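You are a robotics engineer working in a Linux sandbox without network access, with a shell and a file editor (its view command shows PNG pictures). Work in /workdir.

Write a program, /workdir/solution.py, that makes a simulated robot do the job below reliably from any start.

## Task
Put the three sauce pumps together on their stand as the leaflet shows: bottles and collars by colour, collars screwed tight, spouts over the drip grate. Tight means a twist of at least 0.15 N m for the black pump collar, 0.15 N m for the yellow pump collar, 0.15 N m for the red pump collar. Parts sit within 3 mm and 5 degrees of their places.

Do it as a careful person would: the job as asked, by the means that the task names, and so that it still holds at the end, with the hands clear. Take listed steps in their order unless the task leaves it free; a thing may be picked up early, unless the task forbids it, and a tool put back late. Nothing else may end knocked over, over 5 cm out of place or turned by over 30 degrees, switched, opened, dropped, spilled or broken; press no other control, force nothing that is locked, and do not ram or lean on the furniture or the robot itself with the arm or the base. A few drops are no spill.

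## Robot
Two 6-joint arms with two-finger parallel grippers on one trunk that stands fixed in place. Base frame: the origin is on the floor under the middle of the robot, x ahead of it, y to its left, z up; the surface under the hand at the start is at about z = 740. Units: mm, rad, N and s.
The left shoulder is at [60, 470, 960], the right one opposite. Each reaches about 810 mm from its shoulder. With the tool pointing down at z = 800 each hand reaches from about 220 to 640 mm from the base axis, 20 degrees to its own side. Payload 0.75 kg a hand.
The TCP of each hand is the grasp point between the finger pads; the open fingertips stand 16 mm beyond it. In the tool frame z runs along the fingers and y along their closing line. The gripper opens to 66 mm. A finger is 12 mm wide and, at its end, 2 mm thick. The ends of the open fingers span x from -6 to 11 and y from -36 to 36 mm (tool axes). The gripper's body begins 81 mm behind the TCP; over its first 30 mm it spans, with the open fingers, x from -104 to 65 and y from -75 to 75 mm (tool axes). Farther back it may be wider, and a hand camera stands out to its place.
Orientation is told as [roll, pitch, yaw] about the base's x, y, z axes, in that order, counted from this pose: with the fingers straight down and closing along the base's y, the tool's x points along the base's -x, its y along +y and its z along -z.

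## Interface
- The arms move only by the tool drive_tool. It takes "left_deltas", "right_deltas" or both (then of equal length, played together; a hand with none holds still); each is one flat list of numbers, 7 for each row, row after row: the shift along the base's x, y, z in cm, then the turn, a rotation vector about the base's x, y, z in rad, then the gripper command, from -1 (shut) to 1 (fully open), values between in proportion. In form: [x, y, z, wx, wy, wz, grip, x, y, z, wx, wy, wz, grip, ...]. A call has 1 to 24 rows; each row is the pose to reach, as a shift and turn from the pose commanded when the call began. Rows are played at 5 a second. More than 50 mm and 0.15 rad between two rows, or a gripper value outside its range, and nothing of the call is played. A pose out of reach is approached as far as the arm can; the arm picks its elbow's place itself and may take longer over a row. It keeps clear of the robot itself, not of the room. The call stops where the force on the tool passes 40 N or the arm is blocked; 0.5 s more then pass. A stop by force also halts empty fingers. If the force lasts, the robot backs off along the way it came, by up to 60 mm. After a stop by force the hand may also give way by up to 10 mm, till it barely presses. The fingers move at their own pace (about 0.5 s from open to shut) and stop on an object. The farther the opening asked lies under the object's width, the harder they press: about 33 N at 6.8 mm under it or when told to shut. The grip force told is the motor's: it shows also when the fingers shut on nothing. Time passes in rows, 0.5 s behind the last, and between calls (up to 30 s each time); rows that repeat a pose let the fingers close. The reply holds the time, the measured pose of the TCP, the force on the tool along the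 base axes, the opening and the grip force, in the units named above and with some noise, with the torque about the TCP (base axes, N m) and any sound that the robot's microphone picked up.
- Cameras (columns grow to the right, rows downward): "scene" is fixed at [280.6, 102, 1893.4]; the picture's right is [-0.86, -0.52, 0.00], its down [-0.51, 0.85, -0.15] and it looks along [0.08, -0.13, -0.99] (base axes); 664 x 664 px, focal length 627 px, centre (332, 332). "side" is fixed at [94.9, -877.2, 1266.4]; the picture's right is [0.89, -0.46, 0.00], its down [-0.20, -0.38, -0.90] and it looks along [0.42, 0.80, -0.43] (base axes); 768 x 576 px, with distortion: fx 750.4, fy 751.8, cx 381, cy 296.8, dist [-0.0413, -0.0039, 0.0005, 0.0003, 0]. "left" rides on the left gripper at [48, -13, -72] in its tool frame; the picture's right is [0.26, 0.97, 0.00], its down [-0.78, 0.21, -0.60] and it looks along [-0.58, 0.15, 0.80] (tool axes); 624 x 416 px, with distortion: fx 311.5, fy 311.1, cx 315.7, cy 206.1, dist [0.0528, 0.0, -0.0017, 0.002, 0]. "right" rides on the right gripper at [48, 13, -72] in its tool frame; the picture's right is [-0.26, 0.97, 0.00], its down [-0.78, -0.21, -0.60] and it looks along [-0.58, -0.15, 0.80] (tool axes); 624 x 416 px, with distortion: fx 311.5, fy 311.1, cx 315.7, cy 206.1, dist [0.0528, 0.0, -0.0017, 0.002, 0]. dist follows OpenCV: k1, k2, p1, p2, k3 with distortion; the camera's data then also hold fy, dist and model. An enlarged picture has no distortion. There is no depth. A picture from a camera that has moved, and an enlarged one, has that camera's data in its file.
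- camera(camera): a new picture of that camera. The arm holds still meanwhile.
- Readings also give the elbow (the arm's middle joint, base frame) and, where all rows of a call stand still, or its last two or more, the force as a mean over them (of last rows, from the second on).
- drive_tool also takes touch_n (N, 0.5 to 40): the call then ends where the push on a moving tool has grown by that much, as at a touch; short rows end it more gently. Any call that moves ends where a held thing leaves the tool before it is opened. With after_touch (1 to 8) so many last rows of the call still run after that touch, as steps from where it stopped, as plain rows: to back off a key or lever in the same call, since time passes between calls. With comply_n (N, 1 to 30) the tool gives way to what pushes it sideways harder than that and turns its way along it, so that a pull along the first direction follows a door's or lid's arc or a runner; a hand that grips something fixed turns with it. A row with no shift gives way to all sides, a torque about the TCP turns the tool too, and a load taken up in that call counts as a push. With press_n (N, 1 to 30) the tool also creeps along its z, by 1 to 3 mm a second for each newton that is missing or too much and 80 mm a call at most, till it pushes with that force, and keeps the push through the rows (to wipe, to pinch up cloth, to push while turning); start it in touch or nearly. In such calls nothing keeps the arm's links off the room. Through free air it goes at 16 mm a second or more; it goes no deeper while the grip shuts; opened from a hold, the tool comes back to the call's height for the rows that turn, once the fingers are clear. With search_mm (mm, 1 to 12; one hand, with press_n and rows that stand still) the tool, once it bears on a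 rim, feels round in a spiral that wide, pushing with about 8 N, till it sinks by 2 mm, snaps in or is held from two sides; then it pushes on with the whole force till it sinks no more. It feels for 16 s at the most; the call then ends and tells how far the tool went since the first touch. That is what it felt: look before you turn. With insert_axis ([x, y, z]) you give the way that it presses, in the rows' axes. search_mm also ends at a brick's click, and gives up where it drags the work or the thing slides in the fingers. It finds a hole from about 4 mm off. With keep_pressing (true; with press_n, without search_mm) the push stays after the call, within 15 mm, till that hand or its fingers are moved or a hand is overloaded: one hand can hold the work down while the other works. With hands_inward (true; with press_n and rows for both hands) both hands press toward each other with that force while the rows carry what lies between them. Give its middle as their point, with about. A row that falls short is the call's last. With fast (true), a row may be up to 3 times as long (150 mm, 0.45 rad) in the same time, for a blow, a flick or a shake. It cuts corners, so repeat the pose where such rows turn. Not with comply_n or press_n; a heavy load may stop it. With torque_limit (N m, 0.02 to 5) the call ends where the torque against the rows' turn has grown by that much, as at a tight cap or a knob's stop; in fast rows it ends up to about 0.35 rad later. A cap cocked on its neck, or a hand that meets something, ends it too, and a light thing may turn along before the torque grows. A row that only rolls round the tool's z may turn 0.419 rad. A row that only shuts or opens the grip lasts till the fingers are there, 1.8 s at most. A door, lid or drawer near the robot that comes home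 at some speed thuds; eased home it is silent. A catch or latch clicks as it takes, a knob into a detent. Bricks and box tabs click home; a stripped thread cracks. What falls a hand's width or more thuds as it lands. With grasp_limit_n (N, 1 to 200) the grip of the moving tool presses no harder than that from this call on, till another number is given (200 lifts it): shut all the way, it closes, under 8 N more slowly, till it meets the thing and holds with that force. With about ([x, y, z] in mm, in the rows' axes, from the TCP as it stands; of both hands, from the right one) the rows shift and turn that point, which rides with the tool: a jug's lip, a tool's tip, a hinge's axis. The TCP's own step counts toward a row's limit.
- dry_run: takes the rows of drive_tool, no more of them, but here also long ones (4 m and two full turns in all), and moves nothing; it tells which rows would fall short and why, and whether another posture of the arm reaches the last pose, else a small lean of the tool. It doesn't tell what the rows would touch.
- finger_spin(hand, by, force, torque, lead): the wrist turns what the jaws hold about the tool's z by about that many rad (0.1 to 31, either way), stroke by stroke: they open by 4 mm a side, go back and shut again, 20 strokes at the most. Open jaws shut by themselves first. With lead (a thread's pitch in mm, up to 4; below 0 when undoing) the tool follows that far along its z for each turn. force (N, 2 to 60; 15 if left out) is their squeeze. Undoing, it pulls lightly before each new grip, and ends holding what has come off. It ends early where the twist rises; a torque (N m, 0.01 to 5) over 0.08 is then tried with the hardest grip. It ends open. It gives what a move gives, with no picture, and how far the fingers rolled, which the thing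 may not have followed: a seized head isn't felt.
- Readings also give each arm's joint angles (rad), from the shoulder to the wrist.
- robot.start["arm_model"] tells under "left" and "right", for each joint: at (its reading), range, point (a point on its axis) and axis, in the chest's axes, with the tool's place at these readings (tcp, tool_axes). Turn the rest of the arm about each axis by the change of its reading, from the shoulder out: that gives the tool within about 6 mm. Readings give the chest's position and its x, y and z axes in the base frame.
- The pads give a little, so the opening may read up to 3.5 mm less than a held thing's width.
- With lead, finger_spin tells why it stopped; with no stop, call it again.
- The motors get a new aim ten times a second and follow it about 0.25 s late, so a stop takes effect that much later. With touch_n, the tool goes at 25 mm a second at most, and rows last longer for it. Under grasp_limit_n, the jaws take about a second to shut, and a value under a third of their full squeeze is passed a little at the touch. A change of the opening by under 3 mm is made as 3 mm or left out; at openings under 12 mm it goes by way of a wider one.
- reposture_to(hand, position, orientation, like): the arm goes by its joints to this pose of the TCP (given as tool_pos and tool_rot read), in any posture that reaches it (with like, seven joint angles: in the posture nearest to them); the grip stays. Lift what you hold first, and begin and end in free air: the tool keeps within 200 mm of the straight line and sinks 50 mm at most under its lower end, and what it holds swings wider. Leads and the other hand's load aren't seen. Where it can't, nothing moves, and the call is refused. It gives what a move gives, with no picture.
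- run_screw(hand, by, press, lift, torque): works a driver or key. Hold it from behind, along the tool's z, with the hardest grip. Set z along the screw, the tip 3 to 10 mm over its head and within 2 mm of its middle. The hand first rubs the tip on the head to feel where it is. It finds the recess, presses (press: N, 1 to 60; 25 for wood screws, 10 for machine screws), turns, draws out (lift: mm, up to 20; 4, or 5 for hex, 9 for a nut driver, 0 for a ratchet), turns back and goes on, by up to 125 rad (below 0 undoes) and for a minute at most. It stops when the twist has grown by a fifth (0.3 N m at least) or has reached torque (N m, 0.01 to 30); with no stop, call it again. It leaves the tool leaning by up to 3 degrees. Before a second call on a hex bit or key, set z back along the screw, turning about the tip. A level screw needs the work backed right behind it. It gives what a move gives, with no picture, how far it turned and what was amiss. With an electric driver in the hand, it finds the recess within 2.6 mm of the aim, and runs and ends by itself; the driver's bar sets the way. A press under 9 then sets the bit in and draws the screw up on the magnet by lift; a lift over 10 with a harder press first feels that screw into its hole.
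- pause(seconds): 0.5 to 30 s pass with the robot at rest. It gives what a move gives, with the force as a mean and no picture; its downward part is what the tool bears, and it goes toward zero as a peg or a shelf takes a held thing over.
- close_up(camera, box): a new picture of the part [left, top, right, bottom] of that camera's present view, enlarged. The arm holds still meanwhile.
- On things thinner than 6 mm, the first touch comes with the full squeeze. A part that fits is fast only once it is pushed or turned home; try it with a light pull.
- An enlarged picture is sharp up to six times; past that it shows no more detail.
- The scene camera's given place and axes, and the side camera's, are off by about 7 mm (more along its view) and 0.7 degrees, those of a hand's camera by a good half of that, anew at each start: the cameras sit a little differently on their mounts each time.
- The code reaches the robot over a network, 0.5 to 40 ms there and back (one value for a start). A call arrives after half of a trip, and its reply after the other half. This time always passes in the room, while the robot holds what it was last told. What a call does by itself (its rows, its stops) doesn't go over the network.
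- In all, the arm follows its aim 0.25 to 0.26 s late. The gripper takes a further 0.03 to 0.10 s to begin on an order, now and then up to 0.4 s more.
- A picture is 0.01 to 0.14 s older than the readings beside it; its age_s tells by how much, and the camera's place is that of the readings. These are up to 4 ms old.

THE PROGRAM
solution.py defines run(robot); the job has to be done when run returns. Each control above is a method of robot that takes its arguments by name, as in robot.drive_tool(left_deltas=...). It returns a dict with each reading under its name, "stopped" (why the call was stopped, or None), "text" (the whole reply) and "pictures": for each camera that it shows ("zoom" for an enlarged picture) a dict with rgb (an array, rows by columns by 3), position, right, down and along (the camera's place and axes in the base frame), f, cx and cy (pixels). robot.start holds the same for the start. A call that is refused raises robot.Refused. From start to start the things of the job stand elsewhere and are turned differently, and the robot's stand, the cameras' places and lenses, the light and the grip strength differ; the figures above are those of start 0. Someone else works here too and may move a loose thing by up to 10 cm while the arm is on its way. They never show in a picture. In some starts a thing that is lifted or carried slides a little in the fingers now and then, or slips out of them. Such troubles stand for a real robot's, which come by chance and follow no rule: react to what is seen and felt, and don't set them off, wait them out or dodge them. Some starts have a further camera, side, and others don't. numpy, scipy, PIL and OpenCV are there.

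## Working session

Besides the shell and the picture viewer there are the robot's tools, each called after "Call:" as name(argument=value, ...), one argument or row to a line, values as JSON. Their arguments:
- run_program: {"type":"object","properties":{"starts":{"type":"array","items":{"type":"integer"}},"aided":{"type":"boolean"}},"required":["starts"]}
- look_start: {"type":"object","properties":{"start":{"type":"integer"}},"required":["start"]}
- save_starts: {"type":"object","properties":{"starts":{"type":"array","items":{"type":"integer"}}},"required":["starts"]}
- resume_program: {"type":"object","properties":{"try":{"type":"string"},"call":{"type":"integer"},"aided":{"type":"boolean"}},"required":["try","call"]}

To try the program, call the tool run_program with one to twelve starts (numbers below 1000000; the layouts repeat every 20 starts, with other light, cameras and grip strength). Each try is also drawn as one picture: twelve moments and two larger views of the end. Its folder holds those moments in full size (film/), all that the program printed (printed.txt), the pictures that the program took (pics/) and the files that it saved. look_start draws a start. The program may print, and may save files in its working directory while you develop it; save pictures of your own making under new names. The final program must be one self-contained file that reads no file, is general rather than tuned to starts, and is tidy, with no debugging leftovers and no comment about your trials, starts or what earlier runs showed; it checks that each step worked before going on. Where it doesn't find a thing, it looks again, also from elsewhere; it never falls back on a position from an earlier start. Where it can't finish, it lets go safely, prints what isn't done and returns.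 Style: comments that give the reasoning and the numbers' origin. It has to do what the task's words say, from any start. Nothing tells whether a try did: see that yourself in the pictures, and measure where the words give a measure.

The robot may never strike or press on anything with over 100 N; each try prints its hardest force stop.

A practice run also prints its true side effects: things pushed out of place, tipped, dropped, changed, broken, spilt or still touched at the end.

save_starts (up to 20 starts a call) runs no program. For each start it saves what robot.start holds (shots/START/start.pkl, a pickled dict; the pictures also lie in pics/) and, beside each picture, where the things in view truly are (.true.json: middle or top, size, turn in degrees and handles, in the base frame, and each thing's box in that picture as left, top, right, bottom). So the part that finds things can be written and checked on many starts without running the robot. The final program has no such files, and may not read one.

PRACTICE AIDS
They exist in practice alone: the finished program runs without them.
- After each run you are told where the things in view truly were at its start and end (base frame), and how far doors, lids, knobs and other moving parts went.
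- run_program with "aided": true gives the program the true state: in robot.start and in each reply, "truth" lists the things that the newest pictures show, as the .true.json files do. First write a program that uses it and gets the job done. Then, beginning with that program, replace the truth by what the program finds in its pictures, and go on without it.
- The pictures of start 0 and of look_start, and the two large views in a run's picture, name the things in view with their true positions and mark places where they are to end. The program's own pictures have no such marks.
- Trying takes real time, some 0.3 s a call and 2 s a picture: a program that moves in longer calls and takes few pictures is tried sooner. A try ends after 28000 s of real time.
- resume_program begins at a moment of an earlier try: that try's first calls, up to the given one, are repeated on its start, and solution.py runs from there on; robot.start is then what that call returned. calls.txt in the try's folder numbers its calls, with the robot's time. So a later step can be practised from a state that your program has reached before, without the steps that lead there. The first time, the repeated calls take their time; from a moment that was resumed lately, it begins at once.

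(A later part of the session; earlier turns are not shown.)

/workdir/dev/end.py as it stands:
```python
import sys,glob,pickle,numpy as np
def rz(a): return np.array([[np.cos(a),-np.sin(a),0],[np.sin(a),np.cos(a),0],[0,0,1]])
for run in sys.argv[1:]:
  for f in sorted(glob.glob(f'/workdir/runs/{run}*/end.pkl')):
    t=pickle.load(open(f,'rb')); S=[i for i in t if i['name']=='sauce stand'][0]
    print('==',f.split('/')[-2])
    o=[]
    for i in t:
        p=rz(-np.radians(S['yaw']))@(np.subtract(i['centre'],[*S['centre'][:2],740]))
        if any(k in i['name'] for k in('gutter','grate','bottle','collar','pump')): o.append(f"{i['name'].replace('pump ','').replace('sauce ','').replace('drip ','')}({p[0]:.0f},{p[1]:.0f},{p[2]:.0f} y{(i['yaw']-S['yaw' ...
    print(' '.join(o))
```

Call:
run_program(
  starts=[100,101,103,104,105,106,107,108,111,112,114,115],
  aided=true,
)

```text
start 100: the program ran to its end; ended at 1196 s after 871 calls; force stops 2, the hardest at 40 N; side effects: none; picture: runs/053_start100/film.png
truly, at the start (base frame, mm): sauce stand middle [502.0, 7.0, 757.0], turned -91.0 degrees; black sauce bottle middle [572.0, 291.0, 799.0], turned -92.0 degrees; pump barrel middle [642.0, -202.0, 754.0], turned -56.0 degrees; pump spring middle [430.0, -352.0, 759.0], turned -127.0 degrees; pump head middle [379.0, -163.0, 752.0], turned -61.0 degrees; yellow sauce bottle middle [664.0, 252.0, 795.0], turned -102.0 degrees; pump barrel middle [623.0, -329.0, 757.0], turned -71.0 degrees; pump spring middle [280.0, -244.0, 746.0], turned -83.0 degrees; pump head middle [312.0, -326.0, 752.0], turned 69.0 degrees; red sauce bottle middle [599.0, 379.0, 799.0], turned 132.0 degrees; pump barrel middle [612.0, -424.0, 758.0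], turned 17.0 degrees; pump spring middle [324.0, -268.0, 759.0], turned -80.0 degrees; pump head middle [448.0, -262.0, 755.0], turned 173.0 degrees; drip gutter middle [429.0, 344.0, 756.0], turned 91.0 degrees; drip grate middle [351.0, 300.0, 758.0], turned -92.0 degrees; black pump collar middle [491.0, 181.0, 760.0], turned -15.0 degrees
truly, at the end (base frame, mm): sauce stand middle [502.0, 7.0, 757.0], turned -91.0 degrees; black sauce bottle middle [572.0, 291.0, 799.0], turned -92.0 degrees; pump barrel middle [642.0, -202.0, 754.0], turned -56.0 degrees; pump spring middle [430.0, -352.0, 759.0], turned -127.0 degrees; pump head middle [379.0, -163.0, 752.0], turned -61.0 degrees; yellow sauce bottle middle [664.0, 252.0, 795.0], turned -102.0 degrees; pump barrel middle [623.0, -329.0, 757.0], turned -71.0 degrees; pump spring middle [280.0, -244.0, 746.0], turned -83.0 degrees; pump head middle [312.0, -326.0, 752.0], turned 69.0 degrees; red sauce bottle middle [599.0, 379.0, 799.0], turned 132.0 degrees; pump barrel middle [612.0, -424.0, 758.0], turned 17.0 degrees; pump spring middle [324.0, -268.0, 759.0], turned -80.0 degrees; pump head middle [448.0, -262.0, 755.0], turned 173.0 degrees; drip gutter middle [458.0, 9.0, 754.0], turned -91.0 degrees; drip grate middle [465.0, 15.0, 773.0], turned 89.0 degrees; black pump collar middle [491.0, 181.0, 760.0], turned -15.0 degrees
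fit_part: the grate is not down in its place
fit_part: the grate is not down in its place
fit_part: no hand can take the grate as it lies
fit_part: no hand can take the grate as it lies
fit_part: the grate is not down in its place
fit_part: the grate is not down in its place
fit_part: the gutter cannot be put in as it is held
fit_part: the gutter cannot be put in as it is held
fit_part: the gutter cannot be put in as it is held
fit_part: the gutter is not down in its place
fit_part: stopped in row 1 (right hand): the force on the tool passed its limit at 40 N (the readings are from after the stop); the commanded pose is now the measured one
fit_part: stopped in row 1 (right hand): the force on the tool passed its limit at 40 N (the readings are from after the stop); the commanded pose is now the measured one
fit_part: no hand can take the gutter as it lies
fit_part: the grate is not down in its place
fit_part: the grate is not down in its place
fit_part: the grate is not down in its place

start 101: the program ran to its end; ended at 1896 s after 1301 calls; force stops 0; side effects: none; picture: runs/053_start101/film.png
truly, at the start (base frame, mm): sauce stand middle [460.0, 23.0, 757.0], turned -9.0 degrees; black sauce bottle middle [591.0, 286.0, 799.0], turned 15.0 degrees; pump barrel middle [618.0, -262.0, 757.0], turned -164.0 degrees; pump spring middle [399.0, -286.0, 759.0], turned 9.0 degrees; pump head middle [337.0, -145.0, 749.0], turned -119.0 degrees; yellow sauce bottle middle [594.0, 181.0, 799.0], turned -147.0 degrees; pump barrel middle [610.0, -159.0, 749.0], turned 73.0 degrees; pump spring middle [456.0, -187.0, 759.0], turned 24.0 degrees; pump head middle [308.0, -239.0, 751.0], turned 42.0 degrees; red sauce bottle middle [638.0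, 396.0, 799.0], turned 50.0 degrees; pump barrel middle [542.0, -380.0, 788.0], turned 101.0 degrees; pump spring middle [411.0, -203.0, 759.0], turned -137.0 degrees; pump head middle [429.0, -375.0, 755.0], turned -60.0 degrees; drip gutter middle [426.0, 297.0, 756.0], turned -91.0 degrees; drip grate middle [314.0, 306.0, 756.0], turned 90.0 degrees; black pump collar middle [494.0, 211.0, 760.0], turned -91.0 degrees
truly, at the end (base frame, mm): sauce stand middle [391.0, 82.0, 757.0], turned -4.0 degrees; black sauce bottle middle [309.0, 117.0, 797.0], turned -94.0 degrees; pump barrel middle [478.0, 106.0, 804.0], turned -33.0 degrees; pump spring middle [393.0, 112.0, 829.0], turned -59.0 degrees; pump head middle [338.0, -143.0, 749.0], turned -118.0 degrees; yellow sauce bottle middle [393.0, 112.0, 797.0], turned -93.0 degrees; pump barrel middle [392.0, 112.0, 804.0], turned 93.0 degrees; pump spring middle [393.0, 112.0, 851.0], turned 170.0 degrees; pump head middle [299.0, -250.0, 747.0], turned 85.0 degrees; red sauce bottle middle [478.0, 106.0, 797.0], turned 86.0 degrees; pump barrel middle [308.0, 117.0, 804.0], turned -87.0 degrees; pump spring middle [308.0, 117.0, 829.0], turned 8.0 degrees; pump head middle [443.0, -352.0, 755.0], turned -27.0 degrees; drip gutter middle [389.0, 38.0, 754.0], turned -4.0 degrees; drip grate middle [390.0, 38.0, 767.0], turned 176.0 degrees; black pump collar middle [495.0, 211.0, 760.0], turned -91.0 degrees
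fit_part: the spring has not stayed where it was put
fit_part: the spring is not down in its place
fit_part: the fingers shut to 16.1 mm on the spring, not to 12.0
fit_part: the spring is not where it was seen
fit_part: the spring is not where it was seen
fit_part: the fingers shut to 5.9 mm on the spring, not to 12.0
fit_part: the spring is not where it was seen
fit_part: the fingers shut to 0.0 mm on the spring, not to 12.0
fit_part: the spring is not where it was seen
fit_part: the fingers shut to 0.0 mm on the spring, not to 12.0
fit_part: the fingers are held back 4 mm before the spring
fit_part: the fingers shut to 0.0 mm on the spring, not to 12.0
fit_part: the fingers shut to 5.9 mm on the spring, not to 12.0
fit_part: the spring is not where it was seen
fit_part: the fingers shut to 0.0 mm on the spring, not to 12.0
fit_part: the spring is not where it was seen

start 103: the program ran to its end; ended at 6401 s after 5120 calls; force stops 0; side effects: none; picture: runs/053_start103/film.png
truly, at the start (base frame, mm): sauce stand middle [500.0, -10.0, 757.0], turned -90.0 degrees; black sauce bottle middle [662.0, 308.0, 795.0], turned -145.0 degrees; pump barrel middle [542.0, -200.0, 759.0], turned 156.0 degrees; pump spring middle [436.0, -330.0, 759.0], turned 63.0 degrees; pump head middle [493.0, -276.0, 761.0], turned 89.0 degrees; yellow sauce bottle middle [578.0, 189.0, 799.0], turned -82.0 degrees; pump barrel middle [651.0, -234.0, 749.0], turned -162.0 degrees; pump spring middle [394.0, -158.0, 751.0], turned 155.0 degrees; pump head middle [331.0, -99.0, 747.0], turned 140.0 degrees; red sauce bottle middle [564.0, 354.0, 799.0], turned 67.0 degrees; pump barrel middle [662.0, -290.0, 753.0], turned -96.0 degrees; pump spring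 middle [309.0, -213.0, 759.0], turned 61.0 degrees; pump head middle [429.0, -433.0, 755.0], turned -37.0 degrees; drip gutter middle [415.0, 320.0, 756.0], turned -93.0 degrees; drip grate middle [323.0, 322.0, 758.0], turned 90.0 degrees; black pump collar middle [480.0, 232.0, 760.0], turned -93.0 degrees
truly, at the end (base frame, mm): sauce stand middle [377.0, 38.0, 757.0], turned -93.0 degrees; black sauce bottle middle [410.0, 122.0, 797.0], turned -93.0 degrees; pump barrel middle [406.0, 37.0, 804.0], turned 114.0 degrees; pump spring middle [460.0, 32.0, 746.0], turned 89.0 degrees; pump head middle [493.0, -276.0, 761.0], turned 89.0 degrees; yellow sauce bottle middle [406.0, 36.0, 797.0], turned 178.0 degrees; pump barrel middle [402.0, -48.0, 804.0], turned -67.0 degrees; pump spring middle [411.0, 122.0, 829.0], turned -143.0 degrees; pump head middle [379.0, 122.0, 867.0], turned -91.0 degrees; red sauce bottle middle [402.0, -48.0, 797.0], turned -2.0 degrees; pump barrel middle [410.0, 121.0, 804.0], turned 154.0 degrees; pump spring middle [403.0, -48.0, 829.0], turned -72.0 degrees; pump head middle [416.0, 24.0, 841.0], turned 130.0 degrees; drip gutter middle [335.0, 41.0, 754.0], turned -93.0 degrees; drip grate middle [335.0, 41.0, 767.0], turned -93.0 degrees; black pump collar middle [410.0, 122.0, 849.0], turned -169.0 degrees
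fit_part: the fingers shut to 23.0 mm on the barrel, not to 20.0
fit_part: the right arm cannot go straight to [396. 107. 901.]
fit_part: the spring cannot be put in as it is held
fit_part: the spring cannot be put in as it is held
fit_part: no hand can take the spring as it lies
fit_part: the spring is not in the fingers as it was
fit_part: no hand can take the spring as it lies
fit_part: no hand can take the spring as it lies
fit_part: no hand can take the spring as it lies
fit_part: no hand can take the spring as it lies
fit_part: the spring is not down in its place
fit_part: the yellow collar does not go in
fit_part: the yellow collar does not go in
fit_part: the yellow collar does not go in
fit_part: the yellow collar does not go in
fit_part: the yellow collar does not go in
fit_part: the head is not where it was seen
fit_part: the fingers are held back 18 mm before the head
fit_part: the head does not go in
fit_part: the head cannot be brought to its place
fit_part: the head is not where it was seen
fit_part: the head has not stayed where it was put
fit_part: the head is not where it was seen

start 104: the program ran to its end; ended at 3439 s after 2577 calls; force stops 0; side effects: none; picture: runs/053_start104/film.png
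truly, at the start (base frame, mm): sauce stand middle [517.0, 104.0, 757.0], turned -178.0 degrees; black sauce bottle middle [662.0, 380.0, 799.0], turned 143.0 degrees; pump barrel middle [683.0, -149.0, 752.0], turned -27.0 degrees; pump spring middle [480.0, -318.0, 759.0], turned -109.0 degrees; pump head middle [350.0, -52.0, 747.0], turned 24.0 degrees; yellow sauce bottle middle [585.0, 278.0, 799.0], turned -87.0 degrees; pump barrel middle [669.0, -239.0, 757.0], turned -43.0 degrees; pump spring middle [352.0, -231.0, 759.0], turned -168.0 degrees; pump head middle [446.0, -196.0, 755.0], turned 36.0 degrees; red sauce bottle middle [643.0, 477.0, 799.0], turned 149.0 degrees; pump barrel middle [632.0, -341.0, 758.0], turned -13.0 degrees; pump spring middle [459.0, -33.0, 751.0], turned 89.0 degrees; pump head middle [526.0, -330.0, 755.0], turned -40.0 degrees; drip gutter middle [459.0, 405.0, 756.0], turned -97.0 degrees; drip grate middle [392.0, 413.0, 758.0], turned -97.0 degrees; black pump collar middle [504.0, 287.0, 760.0], turned 81.0 degrees
truly, at the end (base frame, mm): sauce stand middle [434.0, 171.0, 757.0], turned 175.0 degrees; black sauce bottle middle [517.0, 135.0, 797.0], turned 175.0 degrees; pump barrel middle [347.0, 149.0, 804.0], turned 138.0 degrees; pump spring middle [431.0, 142.0, 829.0], turned 22.0 degrees; pump head middle [520.0, 166.0, 867.0], turned 176.0 degrees; yellow sauce bottle middle [432.0, 142.0, 797.0], turned -95.0 degrees; pump barrel middle [431.0, 142.0, 804.0], turned -96.0 degrees; pump spring middle [346.0, 149.0, 829.0], turned 110.0 degrees; pump head middle [435.0, 172.0, 868.0], turned 174.0 degrees; red sauce bottle middle [347.0, 149.0, 797.0], turned 175.0 degrees; pump barrel middle [516.0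, 135.0, 804.0], turned 172.0 degrees; pump spring middle [516.0, 136.0, 829.0], turned 110.0 degrees; pump head middle [350.0, 180.0, 868.0], turned 175.0 degrees; drip gutter middle [439.0, 213.0, 754.0], turned -5.0 degrees; drip grate middle [440.0, 212.0, 767.0], turned -5.0 degrees; black pump collar middle [517.0, 135.0, 849.0], turned 59.0 degrees
fit_part: the barrel cannot be brought to its place
fit_part: the barrel cannot be brought to its place
fit_part: the barrel cannot be brought to its place
fit_part: the head is not where it was seen

start 105: the program ran to its end; ended at 1895 s after 1338 calls; force stops 0; side effects: none; picture: runs/053_start105/film.png
truly, at the start (base frame, mm): sauce stand middle [497.0, -22.0, 757.0], turned -91.0 degrees; black sauce bottle middle [652.0, 333.0, 795.0], turned -136.0 degrees; pump barrel middle [604.0, -419.0, 758.0], turned 22.0 degrees; pump spring middle [336.0, -131.0, 751.0], turned 105.0 degrees; pump head middle [494.0, -397.0, 775.0], turned -168.0 degrees; yellow sauce bottle middle [609.0, 222.0, 799.0], turned 4.0 degrees; pump barrel middle [644.0, -335.0, 749.0], turned -2.0 degrees; pump spring middle [502.0, -185.0, 759.0], turned 91.0 degrees; pump head middle [396.0, -405.0, 757.0], turned -82.0 degrees; red sauce bottle middle [559.0, 398.0, 799.0], turned -89.0 degrees; pump barrel middle [641.0, -255.0, 753.0], turned 103.0 degrees; pump spring middle [444.0, -262.0, 759.0], turned -35.0 degrees; pump head middle [362.0, -183.0, 753.0], turned -116.0 degrees; drip gutter middle [405.0, 311.0, 756.0], turned -89.0 degrees; drip grate middle [338.0, 311.0, 758.0], turned -89.0 degrees; black pump collar middle [478.0, 248.0, 760.0], turned -176.0 degrees
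truly, at the end (base frame, mm): sauce stand middle [371.0, 29.0, 757.0], turned -94.0 degrees; black sauce bottle middle [406.0, 112.0, 797.0], turned -94.0 degrees; pump barrel middle [405.0, 112.0, 804.0], turned 83.0 degrees; pump spring middle [400.0, 27.0, 829.0], turned -8.0 degrees; pump head middle [364.0, -56.0, 867.0], turned -94.0 degrees; yellow sauce bottle middle [400.0, 26.0, 797.0], turned -94.0 degrees; pump barrel middle [400.0, 27.0, 804.0], turned -7.0 degrees; pump spring middle [396.0, -59.0, 829.0], turned 91.0 degrees; pump head middle [370.0, 28.0, 869.0], turned -93.0 degrees; red sauce bottle middle [395.0, -58.0, 797.0], turned 86.0 degrees; pump barrel middle [395.0, -59.0, 804.0], turned -121.0 degrees; pump spring middle [406.0, 112.0, 829.0], turned 81.0 degrees; pump head middle [375.0, 114.0, 868.0], turned -93.0 degrees; drip gutter middle [328.0, 32.0, 754.0], turned 86.0 degrees; drip grate middle [329.0, 33.0, 767.0], turned 86.0 degrees; black pump collar middle [406.0, 112.0, 849.0], turned 92.0 degrees

start 106: the program ran to its end; ended at 1978 s after 1489 calls; force stops 0; side effects: none; picture: runs/053_start106/film.png
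truly, at the start (base frame, mm): sauce stand middle [476.0, -9.0, 757.0], turned 18.0 degrees; black sauce bottle middle [564.0, 300.0, 799.0], turned -93.0 degrees; pump barrel middle [643.0, -316.0, 755.0], turned 35.0 degrees; pump spring middle [461.0, -159.0, 751.0], turned 125.0 degrees; pump head middle [338.0, -424.0, 753.0], turned -8.0 degrees; yellow sauce bottle middle [613.0, 208.0, 799.0], turned -128.0 degrees; pump barrel middle [607.0, -238.0, 757.0], turned 16.0 degrees; pump spring middle [292.0, -282.0, 751.0], turned -80.0 degrees; pump head middle [455.0, -310.0, 777.0], turned -90.0 degrees; red sauce bottle middle [653.0, 334.0, 795.0], turned -114.0 degrees; pump barrel middle [571.0, -336.0, 782.0], turned 68.0 degrees; pump spring middle [409.0, -351.0, 759.0], turned -50.0 degrees; pump head middle [455.0, -395.0, 777.0], turned -90.0 degrees; drip gutter middle [409.0, 309.0, 756.0], turned -93.0 degrees; drip grate middle [343.0, 313.0, 758.0], turned -93.0 degrees; black pump collar middle [496.0, 202.0, 760.0], turned 85.0 degrees
truly, at the end (base frame, mm): sauce stand middle [400.0, 48.0, 757.0], turned 17.0 degrees; black sauce bottle middle [310.0, 51.0, 797.0], turned -163.0 degrees; pump barrel middle [472.0, 101.0, 804.0], turned -164.0 degrees; pump spring middle [309.0, 52.0, 829.0], turned 163.0 degrees; pump head middle [482.0, 72.0, 868.0], turned 18.0 degrees; yellow sauce bottle middle [391.0, 76.0, 797.0], turned -164.0 degrees; pump barrel middle [390.0, 76.0, 804.0], turned -132.0 degrees; pump spring middle [390.0, 76.0, 829.0], turned -134.0 degrees; pump head middle [319.0, 22.0, 868.0], turned 18.0 degrees; red sauce bottle middle [473.0, 101.0, 797.0], turned -163.0 degrees; pump barrel middle [309.0, 51.0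, 804.0], turned -13.0 degrees; pump spring middle [472.0, 100.0, 829.0], turned 64.0 degrees; pump head middle [401.0, 47.0, 867.0], turned 19.0 degrees; drip gutter middle [411.0, 6.0, 754.0], turned -163.0 degrees; drip grate middle [410.0, 7.0, 767.0], turned -163.0 degrees; black pump collar middle [310.0, 51.0, 849.0], turned 85.0 degrees
fit_part: the right arm cannot go straight to [398.  70. 897.]
fit_part: the spring cannot be put in as it is held
fit_part: the spring cannot be put in as it is held

start 107: the program ran to its end; ended at 249 s after 218 calls; force stops 0; side effects: none; picture: runs/053_start107/film.png
truly, at the start (base frame, mm): sauce stand middle [453.0, 87.0, 757.0], turned -23.0 degrees; black sauce bottle middle [542.0, 404.0, 799.0], turned 83.0 degrees; pump barrel middle [505.0, -98.0, 756.0], turned -37.0 degrees; pump spring middle [263.0, -48.0, 751.0], turned 119.0 degrees; pump head middle [406.0, -201.0, 755.0], turned 168.0 degrees; yellow sauce bottle middle [539.0, 312.0, 799.0], turned -52.0 degrees; pump barrel middle [506.0, -116.0, 767.0], turned 152.0 degrees; pump spring middle [338.0, -66.0, 751.0], turned 82.0 degrees; pump head middle [303.0, -245.0, 756.0], turned 104.0 degrees; red sauce bottle middle [565.0, 486.0, 799.0], turned -136.0 degrees; pump barrel middle [568.0, -175.0, 757.0], turned -176.0 degrees; pump spring middle [379.0, -105.0, 759.0], turned -14.0 degrees; pump head middle [395.0, -348.0, 752.0], turned -34.0 degrees; drip gutter middle [354.0, 412.0, 756.0], turned -92.0 degrees; drip grate middle [287.0, 414.0, 758.0], turned -92.0 degrees; black pump collar middle [364.0, 265.0, 757.0], turned 80.0 degrees
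truly, at the end (base frame, mm): sauce stand middle [453.0, 87.0, 757.0], turned -23.0 degrees; black sauce bottle middle [542.0, 404.0, 799.0], turned 83.0 degrees; pump barrel middle [505.0, -98.0, 756.0], turned -37.0 degrees; pump spring middle [263.0, -48.0, 751.0], turned 119.0 degrees; pump head middle [406.0, -201.0, 755.0], turned 168.0 degrees; yellow sauce bottle middle [539.0, 312.0, 799.0], turned -52.0 degrees; pump barrel middle [506.0, -116.0, 767.0], turned 152.0 degrees; pump spring middle [338.0, -66.0, 751.0], turned 82.0 degrees; pump head middle [303.0, -245.0, 756.0], turned 104.0 degrees; red sauce bottle middle [565.0, 486.0, 799.0], turned -136.0 degrees; pump barrel middle [568.0, -175.0, 757.0], turned -176.0 degrees; pump spring middle [379.0, -105.0, 759.0], turned -14.0 degrees; pump head middle [395.0, -348.0, 752.0], turned -34.0 degrees; drip gutter middle [435.0, 46.0, 754.0], turned 157.0 degrees; drip grate middle [435.0, 47.0, 767.0], turned 157.0 degrees; black pump collar middle [364.0, 265.0, 757.0], turned 80.0 degrees
fit_part: there is no room for the stand within the hands' reach
fit_part: there is no room for the stand within the hands' reach
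fit_part: there is no room for the stand within the hands' reach
fit_part: there is no room for the stand within the hands' reach
fit_part: there is no room for the stand within the hands' reach
fit_part: there is no room for the stand within the hands' reach

start 108: the program ran to its end; ended at 2291 s after 1608 calls; force stops 0; side effects: none; picture: runs/053_start108/film.png
truly, at the start (base frame, mm): sauce stand middle [516.0, 36.0, 757.0], turned -97.0 degrees; black sauce bottle middle [659.0, 328.0, 799.0], turned -162.0 degrees; pump barrel middle [656.0, -233.0, 757.0], turned -152.0 degrees; pump spring middle [498.0, -140.0, 759.0], turned -83.0 degrees; pump head middle [350.0, -173.0, 753.0], turned 56.0 degrees; yellow sauce bottle middle [646.0, 223.0, 799.0], turned 105.0 degrees; pump barrel middle [683.0, -377.0, 753.0], turned 127.0 degrees; pump spring middle [392.0, -117.0, 751.0], turned -15.0 degrees; pump head middle [436.0, -246.0, 755.0], turned 6.0 degrees; red sauce bottle middle [699.0, 460.0, 796.0], turned 52.0 degrees; pump barrel middle [633.0, -311.0, 757.0], turned 18.0 degrees; pump spring middle [431.0, -190.0, 759.0], turned 68.0 degrees; pump head middle [492.0, -353.0, 777.0], turned -89.0 degrees; drip gutter middle [460.0, 340.0, 756.0], turned -90.0 degrees; drip grate middle [382.0, 282.0, 758.0], turned 86.0 degrees; black pump collar middle [526.0, 221.0, 760.0], turned -94.0 degrees
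truly, at the end (base frame, mm): sauce stand middle [392.0, 48.0, 757.0], turned -94.0 degrees; black sauce bottle middle [428.0, 131.0, 797.0], turned 175.0 degrees; pump barrel middle [415.0, -39.0, 804.0], turned -125.0 degrees; pump spring middle [416.0, -39.0, 829.0], turned -123.0 degrees; pump head middle [391.0, 47.0, 867.0], turned -93.0 degrees; yellow sauce bottle middle [422.0, 46.0, 797.0], turned -5.0 degrees; pump barrel middle [422.0, 47.0, 804.0], turned 26.0 degrees; pump spring middle [422.0, 47.0, 829.0], turned -60.0 degrees; pump head middle [384.0, -36.0, 867.0], turned -95.0 degrees; red sauce bottle middle [415.0, -39.0, 797.0], turned 86.0 degrees; pump spring middle [428.0, 132.0, 829.0], turned -10.0 degrees; pump head middle [397.0, 133.0, 867.0], turned -93.0 degrees; drip gutter middle [350.0, 52.0, 754.0], turned -95.0 degrees; drip grate middle [351.0, 53.0, 767.0], turned -95.0 degrees; black pump collar middle [428.0, 131.0, 849.0], turned -168.0 degrees; yellow pump collar middle [422.0, 46.0, 849.0], turned -126.0 degrees
fit_part: the grate is not down in its place
fit_part: no hand can take the grate as it lies
fit_part: the fingers slipped off the collar
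fit_part: the head is not where it was seen
fit_part: the head is not where it was seen

start 111: the program ran to its end; ended at 2169 s after 1726 calls; force stops 0; side effects: none; picture: runs/053_start111/film.png
truly, at the start (base frame, mm): sauce stand middle [500.0, -10.0, 757.0], turned -90.0 degrees; black sauce bottle middle [586.0, 307.0, 799.0], turned -99.0 degrees; pump barrel middle [593.0, -388.0, 757.0], turned -4.0 degrees; pump spring middle [357.0, -138.0, 751.0], turned -159.0 degrees; pump head middle [494.0, -193.0, 750.0], turned 11.0 degrees; yellow sauce bottle middle [551.0, 198.0, 799.0], turned 41.0 degrees; pump barrel middle [613.0, -188.0, 757.0], turned -32.0 degrees; pump spring middle [296.0, -187.0, 751.0], turned -83.0 degrees; pump head middle [455.0, -310.0, 777.0], turned -90.0 degrees; red sauce bottle middle [562.0, 384.0, 799.0], turned -91.0 degrees; pump barrel middle [542.0, -385.0, 788.0], turned 125.0 degrees; pump spring middle [454.0, -176.0, 759.0], turned -113.0 degrees; pump head middle [455.0, -395.0, 777.0], turned -90.0 degrees; drip gutter middle [405.0, 302.0, 756.0], turned -91.0 degrees; drip grate middle [338.0, 303.0, 758.0], turned -91.0 degrees; black pump collar middle [474.0, 215.0, 760.0], turned -91.0 degrees
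truly, at the end (base frame, mm): sauce stand middle [348.0, 19.0, 757.0], turned -92.0 degrees; black sauce bottle middle [381.0, 103.0, 797.0], turned -93.0 degrees; pump barrel middle [373.0, -67.0, 804.0], turned 29.0 degrees; pump spring middle [378.0, 18.0, 829.0], turned -86.0 degrees; pump head middle [343.0, -66.0, 868.0], turned -91.0 degrees; yellow sauce bottle middle [377.0, 18.0, 797.0], turned -3.0 degrees; pump barrel middle [377.0, 18.0, 804.0], turned 62.0 degrees; pump spring middle [374.0, -66.0, 829.0], turned -94.0 degrees; pump head middle [351.0, 105.0, 869.0], turned -94.0 degrees; red sauce bottle middle [374.0, -67.0, 797.0], turned -93.0 degrees; pump barrel middle [380.0, 103.0, 804.0], turned 140.0 degrees; pump spring middle [380.0, 103.0, 829.0], turned 110.0 degrees; pump head middle [347.0, 18.0, 868.0], turned -91.0 degrees; drip gutter middle [304.0, 20.0, 754.0], turned 88.0 degrees; drip grate middle [304.0, 20.0, 767.0], turned 87.0 degrees; black pump collar middle [381.0, 103.0, 849.0], turned -130.0 degrees
fit_part: the grate is not down in its place
fit_part: the fingers are held back 5 mm before the barrel
fit_part: the fingers slipped off the collar

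start 112: the program ran to its end; ended at 1972 s after 1872 calls; force stops 0; side effects: pumps spring0 is still touched; picture: runs/053_start112/film.png
truly, at the start (base frame, mm): sauce stand middle [492.0, -12.0, 757.0], turned 23.0 degrees; black sauce bottle middle [565.0, 290.0, 799.0], turned -90.0 degrees; pump barrel middle [654.0, -387.0, 753.0], turned -97.0 degrees; pump spring middle [297.0, -224.0, 746.0], turned -90.0 degrees; pump head middle [404.0, -188.0, 750.0], turned 159.0 degrees; yellow sauce bottle middle [661.0, 257.0, 795.0], turned 21.0 degrees; pump barrel middle [634.0, -276.0, 752.0], turned -42.0 degrees; pump spring middle [336.0, -406.0, 759.0], turned -22.0 degrees; pump head middle [430.0, -319.0, 755.0], turned -76.0 degrees; red sauce bottle middle [648.0, 408.0, 795.0], turned -177.0 degrees; pump barrel middle [654.0, -320.0, 753.0], turned 124.0 degrees; pump spring middle [320.0, -348.0, 759.0], turned 150.0 degrees; pump head middle [428.0, -382.0, 755.0], turned 102.0 degrees; drip gutter middle [410.0, 290.0, 756.0], turned -90.0 degrees; drip grate middle [343.0, 290.0, 758.0], turned -90.0 degrees; black pump collar middle [480.0, 205.0, 760.0], turned -90.0 degrees
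truly, at the end (base frame, mm): sauce stand middle [406.0, 42.0, 757.0], turned 17.0 degrees; black sauce bottle middle [316.0, 46.0, 797.0], turned -73.0 degrees; pump barrel middle [316.0, 47.0, 804.0], turned -137.0 degrees; pump spring middle [317.0, 47.0, 1018.0], turned -54.0 degrees; pump head middle [404.0, -188.0, 750.0], turned 159.0 degrees; yellow sauce bottle middle [397.0, 70.0, 797.0], turned 16.0 degrees; pump barrel middle [398.0, 70.0, 804.0], turned 45.0 degrees; pump spring middle [316.0, 47.0, 851.0], turned -47.0 degrees; pump head middle [430.0, -319.0, 755.0], turned -76.0 degrees; red sauce bottle middle [479.0, 94.0, 797.0], turned 107.0 degrees; pump barrel middle [479.0, 93.0, 804.0], turned -179.0 degrees; pump spring middle [316.0, 47.0, 829.0], turned 73.0 degrees; pump head middle [428.0, -383.0, 755.0], turned 102.0 degrees; drip gutter middle [417.0, 0.0, 754.0], turned -163.0 degrees; drip grate middle [416.0, 1.0, 767.0], turned -163.0 degrees; black pump collar middle [480.0, 205.0, 760.0], turned -90.0 degrees
fit_part: the spring has not stayed where it was put
fit_part: the spring is not down in its place
fit_part: the fingers shut to 25.3 mm on the spring, not to 12.0
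fit_part: no hand can take the spring as it lies
fit_part: no hand can take the spring as it lies
fit_part: the spring does not go in
fit_part: the spring does not go in
fit_part: the spring does not go in
fit_part: the spring does not go in
fit_part: the spring cannot be set down as it is held
fit_part: the spring does not go in
fit_part: the spring does not go in

start 114: the program ran to its end; ended at 4387 s after 3375 calls; force stops 0; side effects: none; picture: runs/053_start114/film.png
truly, at the start (base frame, mm): sauce stand middle [523.0, -33.0, 757.0], turned 172.0 degrees; black sauce bottle middle [710.0, 226.0, 795.0], turned 61.0 degrees; pump barrel middle [670.0, -453.0, 754.0], turned -119.0 degrees; pump spring middle [504.0, -224.0, 759.0], turned -48.0 degrees; pump head middle [343.0, -394.0, 753.0], turned -57.0 degrees; yellow sauce bottle middle [624.0, 171.0, 799.0], turned -89.0 degrees; pump barrel middle [678.0, -323.0, 753.0], turned 113.0 degrees; pump spring middle [337.0, -233.0, 746.0], turned -96.0 degrees; pump head middle [493.0, -349.0, 777.0], turned -96.0 degrees; red sauce bottle middle [650.0, 335.0, 799.0], turned -85.0 degrees; pump barrel middle [660.0, -367.0, 757.0], turned -44.0 degrees; pump spring middle [429.0, -299.0, 759.0], turned 159.0 degrees; pump head middle [442.0, -414.0, 756.0], turned 113.0 degrees; drip gutter middle [468.0, 253.0, 756.0], turned -89.0 degrees; drip grate middle [401.0, 252.0, 758.0], turned -89.0 degrees; black pump collar middle [554.0, 115.0, 759.0], turned 6.0 degrees
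truly, at the end (base frame, mm): sauce stand middle [450.0, -62.0, 757.0], turned 155.0 degrees; black sauce bottle middle [514.0, -125.0, 797.0], turned 155.0 degrees; pump barrel middle [515.0, -125.0, 804.0], turned -177.0 degrees; pump spring middle [362.0, -50.0, 829.0], turned 100.0 degrees; pump head middle [373.0, -24.0, 869.0], turned 156.0 degrees; yellow sauce bottle middle [437.0, -88.0, 797.0], turned -115.0 degrees; pump barrel middle [361.0, -51.0, 804.0], turned 39.0 degrees; pump spring middle [437.0, -88.0, 829.0], turned -5.0 degrees; pump head middle [528.0, -97.0, 868.0], turned 154.0 degrees; red sauce bottle middle [361.0, -52.0, 797.0], turned -115.0 degrees; pump barrel middle [437.0, -89.0, 804.0], turned 154.0 degrees; pump spring middle [515.0, -124.0, 829.0], turned -140.0 degrees; pump head middle [451.0, -61.0, 867.0], turned 153.0 degrees; drip gutter middle [467.0, -23.0, 754.0], turned 155.0 degrees; drip grate middle [466.0, -22.0, 767.0], turned 155.0 degrees; black pump collar middle [514.0, -125.0, 849.0], turned -109.0 degrees
fit_part: stopped in row 1 (left hand): the held thing left the tool; the commanded pose is now the measured one
fit_part: the black bottle does not go in
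fit_part: the black bottle does not go in
fit_part: the barrel is not where it was seen
fit_part: the spring does not go in
fit_part: the spring does not go in
fit_part: the spring cannot be put in as it is held
fit_part: the collar cannot be brought to its place
fit_part: the collar cannot be brought to its place
fit_part: the head is not where it was seen
fit_part: the head is not where it was seen
fit_part: the head is not where it was seen
fit_part: the head does not go in
fit_part: the head does not go in

start 115: the program ran to its end; ended at 1756 s after 1097 calls; force stops 0; side effects: none; picture: runs/053_start115/film.png
truly, at the start (base frame, mm): sauce stand middle [500.0, -10.0, 757.0], turned -90.0 degrees; black sauce bottle middle [652.0, 348.0, 795.0], turned -76.0 degrees; pump barrel middle [585.0, -406.0, 758.0], turned -11.0 degrees; pump spring middle [487.0, -194.0, 759.0], turned 114.0 degrees; pump head middle [359.0, -163.0, 751.0], turned -130.0 degrees; yellow sauce bottle middle [622.0, 159.0, 799.0], turned -113.0 degrees; pump barrel middle [629.0, -397.0, 753.0], turned 134.0 degrees; pump spring middle [374.0, -240.0, 759.0], turned -132.0 degrees; pump head middle [444.0, -319.0, 777.0], turned -87.0 degrees; red sauce bottle middle [562.0, 393.0, 799.0], turned 7.0 degrees; pump barrel middle [643.0, -339.0, 753.0], turned -88.0 degrees; pump spring middle [380.0, -331.0, 759.0], turned -10.0 degrees; pump head middle [457.0, -439.0, 752.0], turned -54.0 degrees; drip gutter middle [410.0, 290.0, 756.0], turned -90.0 degrees; drip grate middle [340.0, 324.0, 758.0], turned 98.0 degrees; black pump collar middle [495.0, 227.0, 760.0], turned -121.0 degrees
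truly, at the end (base frame, mm): sauce stand middle [370.0, -29.0, 757.0], turned -92.0 degrees; black sauce bottle middle [402.0, 55.0, 797.0], turned 178.0 degrees; pump barrel middle [400.0, -31.0, 804.0], turned 175.0 degrees; pump spring middle [403.0, 57.0, 829.0], turned -116.0 degrees; pump head middle [593.0, -494.0, 747.0], turned -71.0 degrees; yellow sauce bottle middle [400.0, -31.0, 797.0], turned 178.0 degrees; pump barrel middle [397.0, -115.0, 804.0], turned -129.0 degrees; pump spring middle [400.0, -30.0, 829.0], turned -125.0 degrees; pump head middle [444.0, -319.0, 777.0], turned -87.0 degrees; red sauce bottle middle [397.0, -115.0, 797.0], turned 179.0 degrees; pump barrel middle [403.0, 56.0, 804.0], turned -147.0 degrees; pump spring middle [400.0, -30.0, 851.0], turned -36.0 degrees; pump head middle [457.0, -439.0, 752.0], turned -64.0 degrees; drip gutter middle [327.0, -27.0, 754.0], turned 88.0 degrees; drip grate middle [328.0, -26.0, 767.0], turned -92.0 degrees; black pump collar middle [495.0, 227.0, 760.0], turned -121.0 degrees
fit_part: the left arm cannot go straight to [ 404. -114.  901.]
fit_part: the left arm cannot go straight to [ 404. -119.  900.]
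fit_part: the spring has not stayed where it was put
fit_part: the spring is not down in its place
fit_part: the fingers shut to 25.9 mm on the spring, not to 12.0
fit_part: no hand can take the spring as it lies
fit_part: no hand can take the spring as it lies
fit_part: no hand can take the spring as it lies
fit_part: no hand can take the spring as it lies
fit_part: no hand can take the spring as it lies
fit_part: no hand can take the spring as it lies
```

```bash
cd /workdir; cp -r src old/src_053; python3 dev/end.py 053_start104 053_start105 053_start106 053_start108 053_start111 053_start114; for d in runs/053_start*; do echo $d $(stat -c %w $d/trace.txt | cut -c12-19) $(stat -c %y $d/trace.txt | cut -c12-19) $(tail -1 $d/log.txt 2>/dev/null| cut -c1-30); done
```

```text
== 053_start104
black bottle(-86,29,57 y0 t0) barrel(85,29,64 y-37 t0) spring(0,29,89 y-153 t1) head(-86,-3,127 y1 t6) yellow bottle(-1,29,57 y90 t0) barrel(0,29,64 y89 t0) spring(86,30,89 y-65 t1) head(-1,-1,128 y-1 t5) red bottle(85,29,57 y0 t0) barrel(-85,29,64 y-3 t0) spring(-85,28,89 y-65 t1) head(84,-2,128 y0 t4) gutter(-1,-42,14 y-180 t0) grate(-2,-41,27 y-180 t0) black collar(-86,29,109 y-116 t0)
== 053_start105
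black bottle(-85,29,57 y0 t0) barrel(-85,28,64 y177 t0) spring(-0,29,89 y86 t0) head(85,-1,127 y0 t6) yellow bottle(1,29,57 y0 t0) barrel(-0,29,64 y87 t0) spring(86,31,89 y-175 t0) head(1,-1,129 y1 t2) red bottle(85,30,57 y-180 t0) barrel(86,30,64 y-27 t0) spring(-85,29,89 y175 t0) head(-85,-2,128 y1 t4) gutter(0,-43,14 y-180 t0) grate(-1,-42,27 y-180 t0) black collar(-85,29,109 y-174 t0)
== 053_start106
black bottle(-85,29,57 y-180 t0) barrel(84,30,64 y179 t0) spring(-86,30,89 y146 t0) head(85,-1,128 y1 t3) yellow bottle(-0,29,57 y179 t0) barrel(-1,30,64 y-149 t0) spring(-1,30,89 y-151 t1) head(-85,-1,128 y1 t5) red bottle(85,29,57 y-180 t0) barrel(-86,29,64 y-30 t0) spring(84,29,89 y47 t1) head(1,-1,127 y2 t6) gutter(-2,-43,14 y-180 t0) grate(-2,-42,27 y-180 t0) black collar(-85,29,109 y68 t0)
== 053_start108
black bottle(-85,30,57 y-91 t0) barrel(85,29,64 y-31 t0) spring(85,30,89 y-29 t0) head(1,-1,127 y1 t6) yellow bottle(-0,30,57 y89 t0) barrel(-1,30,64 y120 t0) spring(-1,30,89 y34 t1) head(84,-2,127 y-1 t6) red bottle(85,29,57 y-180 t0) barrel(-85,30,64 y177 t0) spring(-86,30,89 y84 t1) head(-85,-1,127 y1 t6) gutter(-1,-42,14 y-1 t0) grate(-2,-41,27 y-1 t0) black collar(-85,30,109 y-74 t0)
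== 053_start111
black bottle(-85,30,57 y-1 t0) barrel(85,28,64 y121 t0) spring(-0,30,89 y6 t1) head(85,-2,128 y1 t3) yellow bottle(-0,29,57 y89 t0) barrel(-0,29,64 y154 t0) spring(84,29,89 y-2 t0) head(-86,-0,129 y-2 t3) red bottle(85,29,57 y-1 t0) barrel(-85,29,64 y-128 t0) spring(-85,29,89 y-158 t1) head(1,-1,128 y1 t4) gutter(1,-44,14 y-180 t0) grate(1,-44,27 y179 t0) black collar(-85,30,109 y-38 t0)
== 053_start114
black bottle(-85,30,57 y0 t0) barrel(-86,30,64 y28 t0) spring(85,26,89 y-55 t0) head(86,-2,129 y1 t2) yellow bottle(1,29,57 y90 t0) barrel(85,28,64 y-116 t0) spring(1,29,89 y-160 t179) head(-85,-1,128 y-1 t4) red bottle(85,29,57 y90 t0) barrel(0,30,64 y-1 t0) spring(-85,29,89 y65 t1) head(-0,-1,127 y-2 t6) gutter(1,-43,14 y0 t0) grate(2,-43,27 y0 t0) black collar(-85,30,109 y96 t0)
runs/053_start100 00:16:49 00:48:17 [870 t1196 c196] END [('grate'
runs/053_start101 00:16:03 01:07:49 [1300 t1896 c410] END [('sprin
runs/053_start103 00:16:44 03:52:56 [5119 t6400 c830] END [('head'
runs/053_start104 00:16:04 01:45:41 [2576 t3439 c512] END []
runs/053_start105 00:15:07 01:10:11 [1337 t1895 c195] END []
runs/053_start106 00:16:01 01:11:43 [1488 t1978 c226] END []
runs/053_start107 00:15:07 00:25:32 [217 t250 c70] END [('bottle',
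runs/053_start108 00:15:07 01:19:06 [1607 t2291 c277] END []
runs/053_start111 00:16:49 01:17:34 [1725 t2169 c251] END []
runs/053_start112 00:16:47 01:19:53 [1871 t1972 c296] END [('sprin
runs/053_start114 00:16:04 02:14:02 [3374 t4386 c838] END []
runs/053_start115 00:15:08 01:04:34 [1096 t1756 c336] END [('sprin
```

```bash
cd /workdir; for r in runs/053_start*; do echo "== $r"; grep -h -e "coils" -e "TROUBLE" -e "CHECKPOINT spring" -e "  empty [TF].*" $r/log.txt | awk '/coils/{printf "%s %s %s %s %s %s | ", $1,$5,$6,$7,$8,$9; next} /CHECKPOINT/{print "DONE"; next} /TROUBLE/{if ($0 ~ /spring/) printf "TR | "}' | tr -d '[]' | cut -c1-330; done 2>&1 | head -60
```

```text
== runs/053_start100
== runs/053_start101
620 black 0.1 0.17 0.27 0.32 | 716 black 0.25 0.87 0.97 1. | DONE
718 yellow 0.1 0.03 0.09 0.17 | 763 yellow 0.25 0.29 0.44 0.66 | TR | 783 yellow 0.14 0.4 0.49 0.76 | TR | 846 yellow 0.13 0.75 0.83 0.9 | TR | 886 yellow 0.24 0.93 0.98 1. | TR | 914 yellow 0.13 0.42 0.56 0.69 | TR | 940 yellow 0.24 0.91 0.98 1. | TR | 980 yellow 0.45 1. 1. 1. | TR | 1008 yellow 0.13 0.51 0.58 0.74 | TR | 1048 
== runs/053_start103
698 black 0.09 0.28 0.38 0.48 | TR | TR | 813 black 0.25 0.02 0.14 0.27 | TR | 838 black 0.13 0.41 0.58 0.65 | 902 black 0.26 0.81 0.93 0.98 | DONE
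904 yellow 0.09 0.43 0.49 0.54 | TR | 962 yellow 0.26 1. 1. 1. | DONE
964 red 0.1 0.4 0.47 0.51 | TR | 990 red 0.13 0.43 0.56 0.64 | TR | 1015 red 0.07 0.18 0.23 0.29 | TR | 1040 red 0.25 0.06 0.1 0.16 | TR | 1065 red 0.08 0.24 0.39 0.52 | 1107 red 0.11 0.4 0.46 0.54 | TR | 1187 red 0.28 0.19 0.3 0.52 | 1243 red 0.42 0.95 0.99 1. | DONE
== runs/053_start104
1613 black 0.11 0.33 0.41 0.49 | 1666 black 0.45 0.84 0.99 1. | DONE
1668 yellow 0.1 0.14 0.18 0.22 | 1716 yellow 0.25 0.85 0.95 0.99 | DONE
1718 red 0.1 0.11 0.21 0.35 | 1761 red 0.32 0.59 0.9 0.98 | DONE
== runs/053_start105
586 black 0.09 0.18 0.25 0.31 | 637 black 0.09 0.6 0.65 0.89 | DONE
639 yellow 0.1 0.19 0.24 0.31 | 763 yellow 0.41 0.93 1. 1. | DONE
765 red 0.13 0.24 0.31 0.46 | 817 red 0.41 0.68 0.95 1. | DONE
== runs/053_start106
591 black 0.11 0.05 0.09 0.18 | 640 black 0.2 0.8 0.95 1. | DONE
642 yellow 0.1 0.09 0.12 0.2 | TR | TR | 741 yellow 0.2 0.02 0.07 0.16 | 789 yellow 0.38 0.9 0.99 1. | DONE
791 red 0.12 0.23 0.33 0.46 | 879 red 0.22 0.62 0.77 0.9 | DONE
== runs/053_start107
== runs/053_start108
721 black 0.11 0.4 0.49 0.58 | 785 black 0.42 0.72 0.81 0.93 | DONE
787 yellow 0.1 0.49 0.53 0.63 | 833 yellow 0.41 0.67 0.75 0.91 | DONE
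835 red 0.11 0.48 0.58 0.68 | 965 red 0.4 0.98 1. 1. | DONE
== runs/053_start111
935 black 0.04 0.1 0.19 0.33 | 983 black 0.25 0.36 0.6 0.93 | DONE
985 yellow 0.1 0.03 0.12 0.2 | 1028 yellow 0.42 0.63 0.72 0.86 | DONE
1030 red 0.09 0.38 0.41 0.46 | 1095 red 0.13 0.31 0.57 0.72 | DONE
== runs/053_start112
649 black 0.08 0.17 0.25 0.3 | 712 black 0.11 0.33 0.41 0.61 | TR | 733 black 0.1 0.8 0.88 0.94 | TR | 796 black 0.25 1. 1. 1. | TR | 841 black 0.25 0.97 0.99 1. | TR | 872 black 0.13 0.73 0.83 0.94 | TR | 901 black 0.3 0.89 0.95 0.98 | TR | 1106 black 0.45 1. 1. 1. | TR | TR | TR | TR | TR | TR | 
== runs/053_start114
1127 black 0.1 0.25 0.29 0.35 | 1175 black 0.28 0.96 1. 1. | DONE
1177 yellow 0.11 0.11 0.13 0.19 | 1244 yellow 0.11 1. 1. 1. | DONE
1249 red 0.12 0.05 0.12 0.22 | TR | TR | TR | 1625 red 0.24 0. 0.01 0.04 | 1680 red 0.22 0.42 0.7 0.97 | DONE
== runs/053_start115
676 black 0.07 0.59 0.69 0.74 | 768 black 0.26 0.84 0.91 0.98 | DONE
770 yellow 0.11 0.39 0.59 0.64 | 820 yellow 0.1 0.21 0.26 0.34 | TR | 841 yellow 0.09 0.32 0.39 0.44 | TR | 908 yellow 0.43 0.97 1. 1. | TR | 949 yellow 0.29 0.82 0.9 0.96 | TR | 977 yellow 0.1 0.3 0.36 0.49 | TR | 1003 yellow 0.46 1. 1. 1. | TR | 1028 yellow 0.45 1. 1. 1. | TR | 1057 yellow 0.13 0.31 0.42 0.66 | TR | 1082 yello
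```

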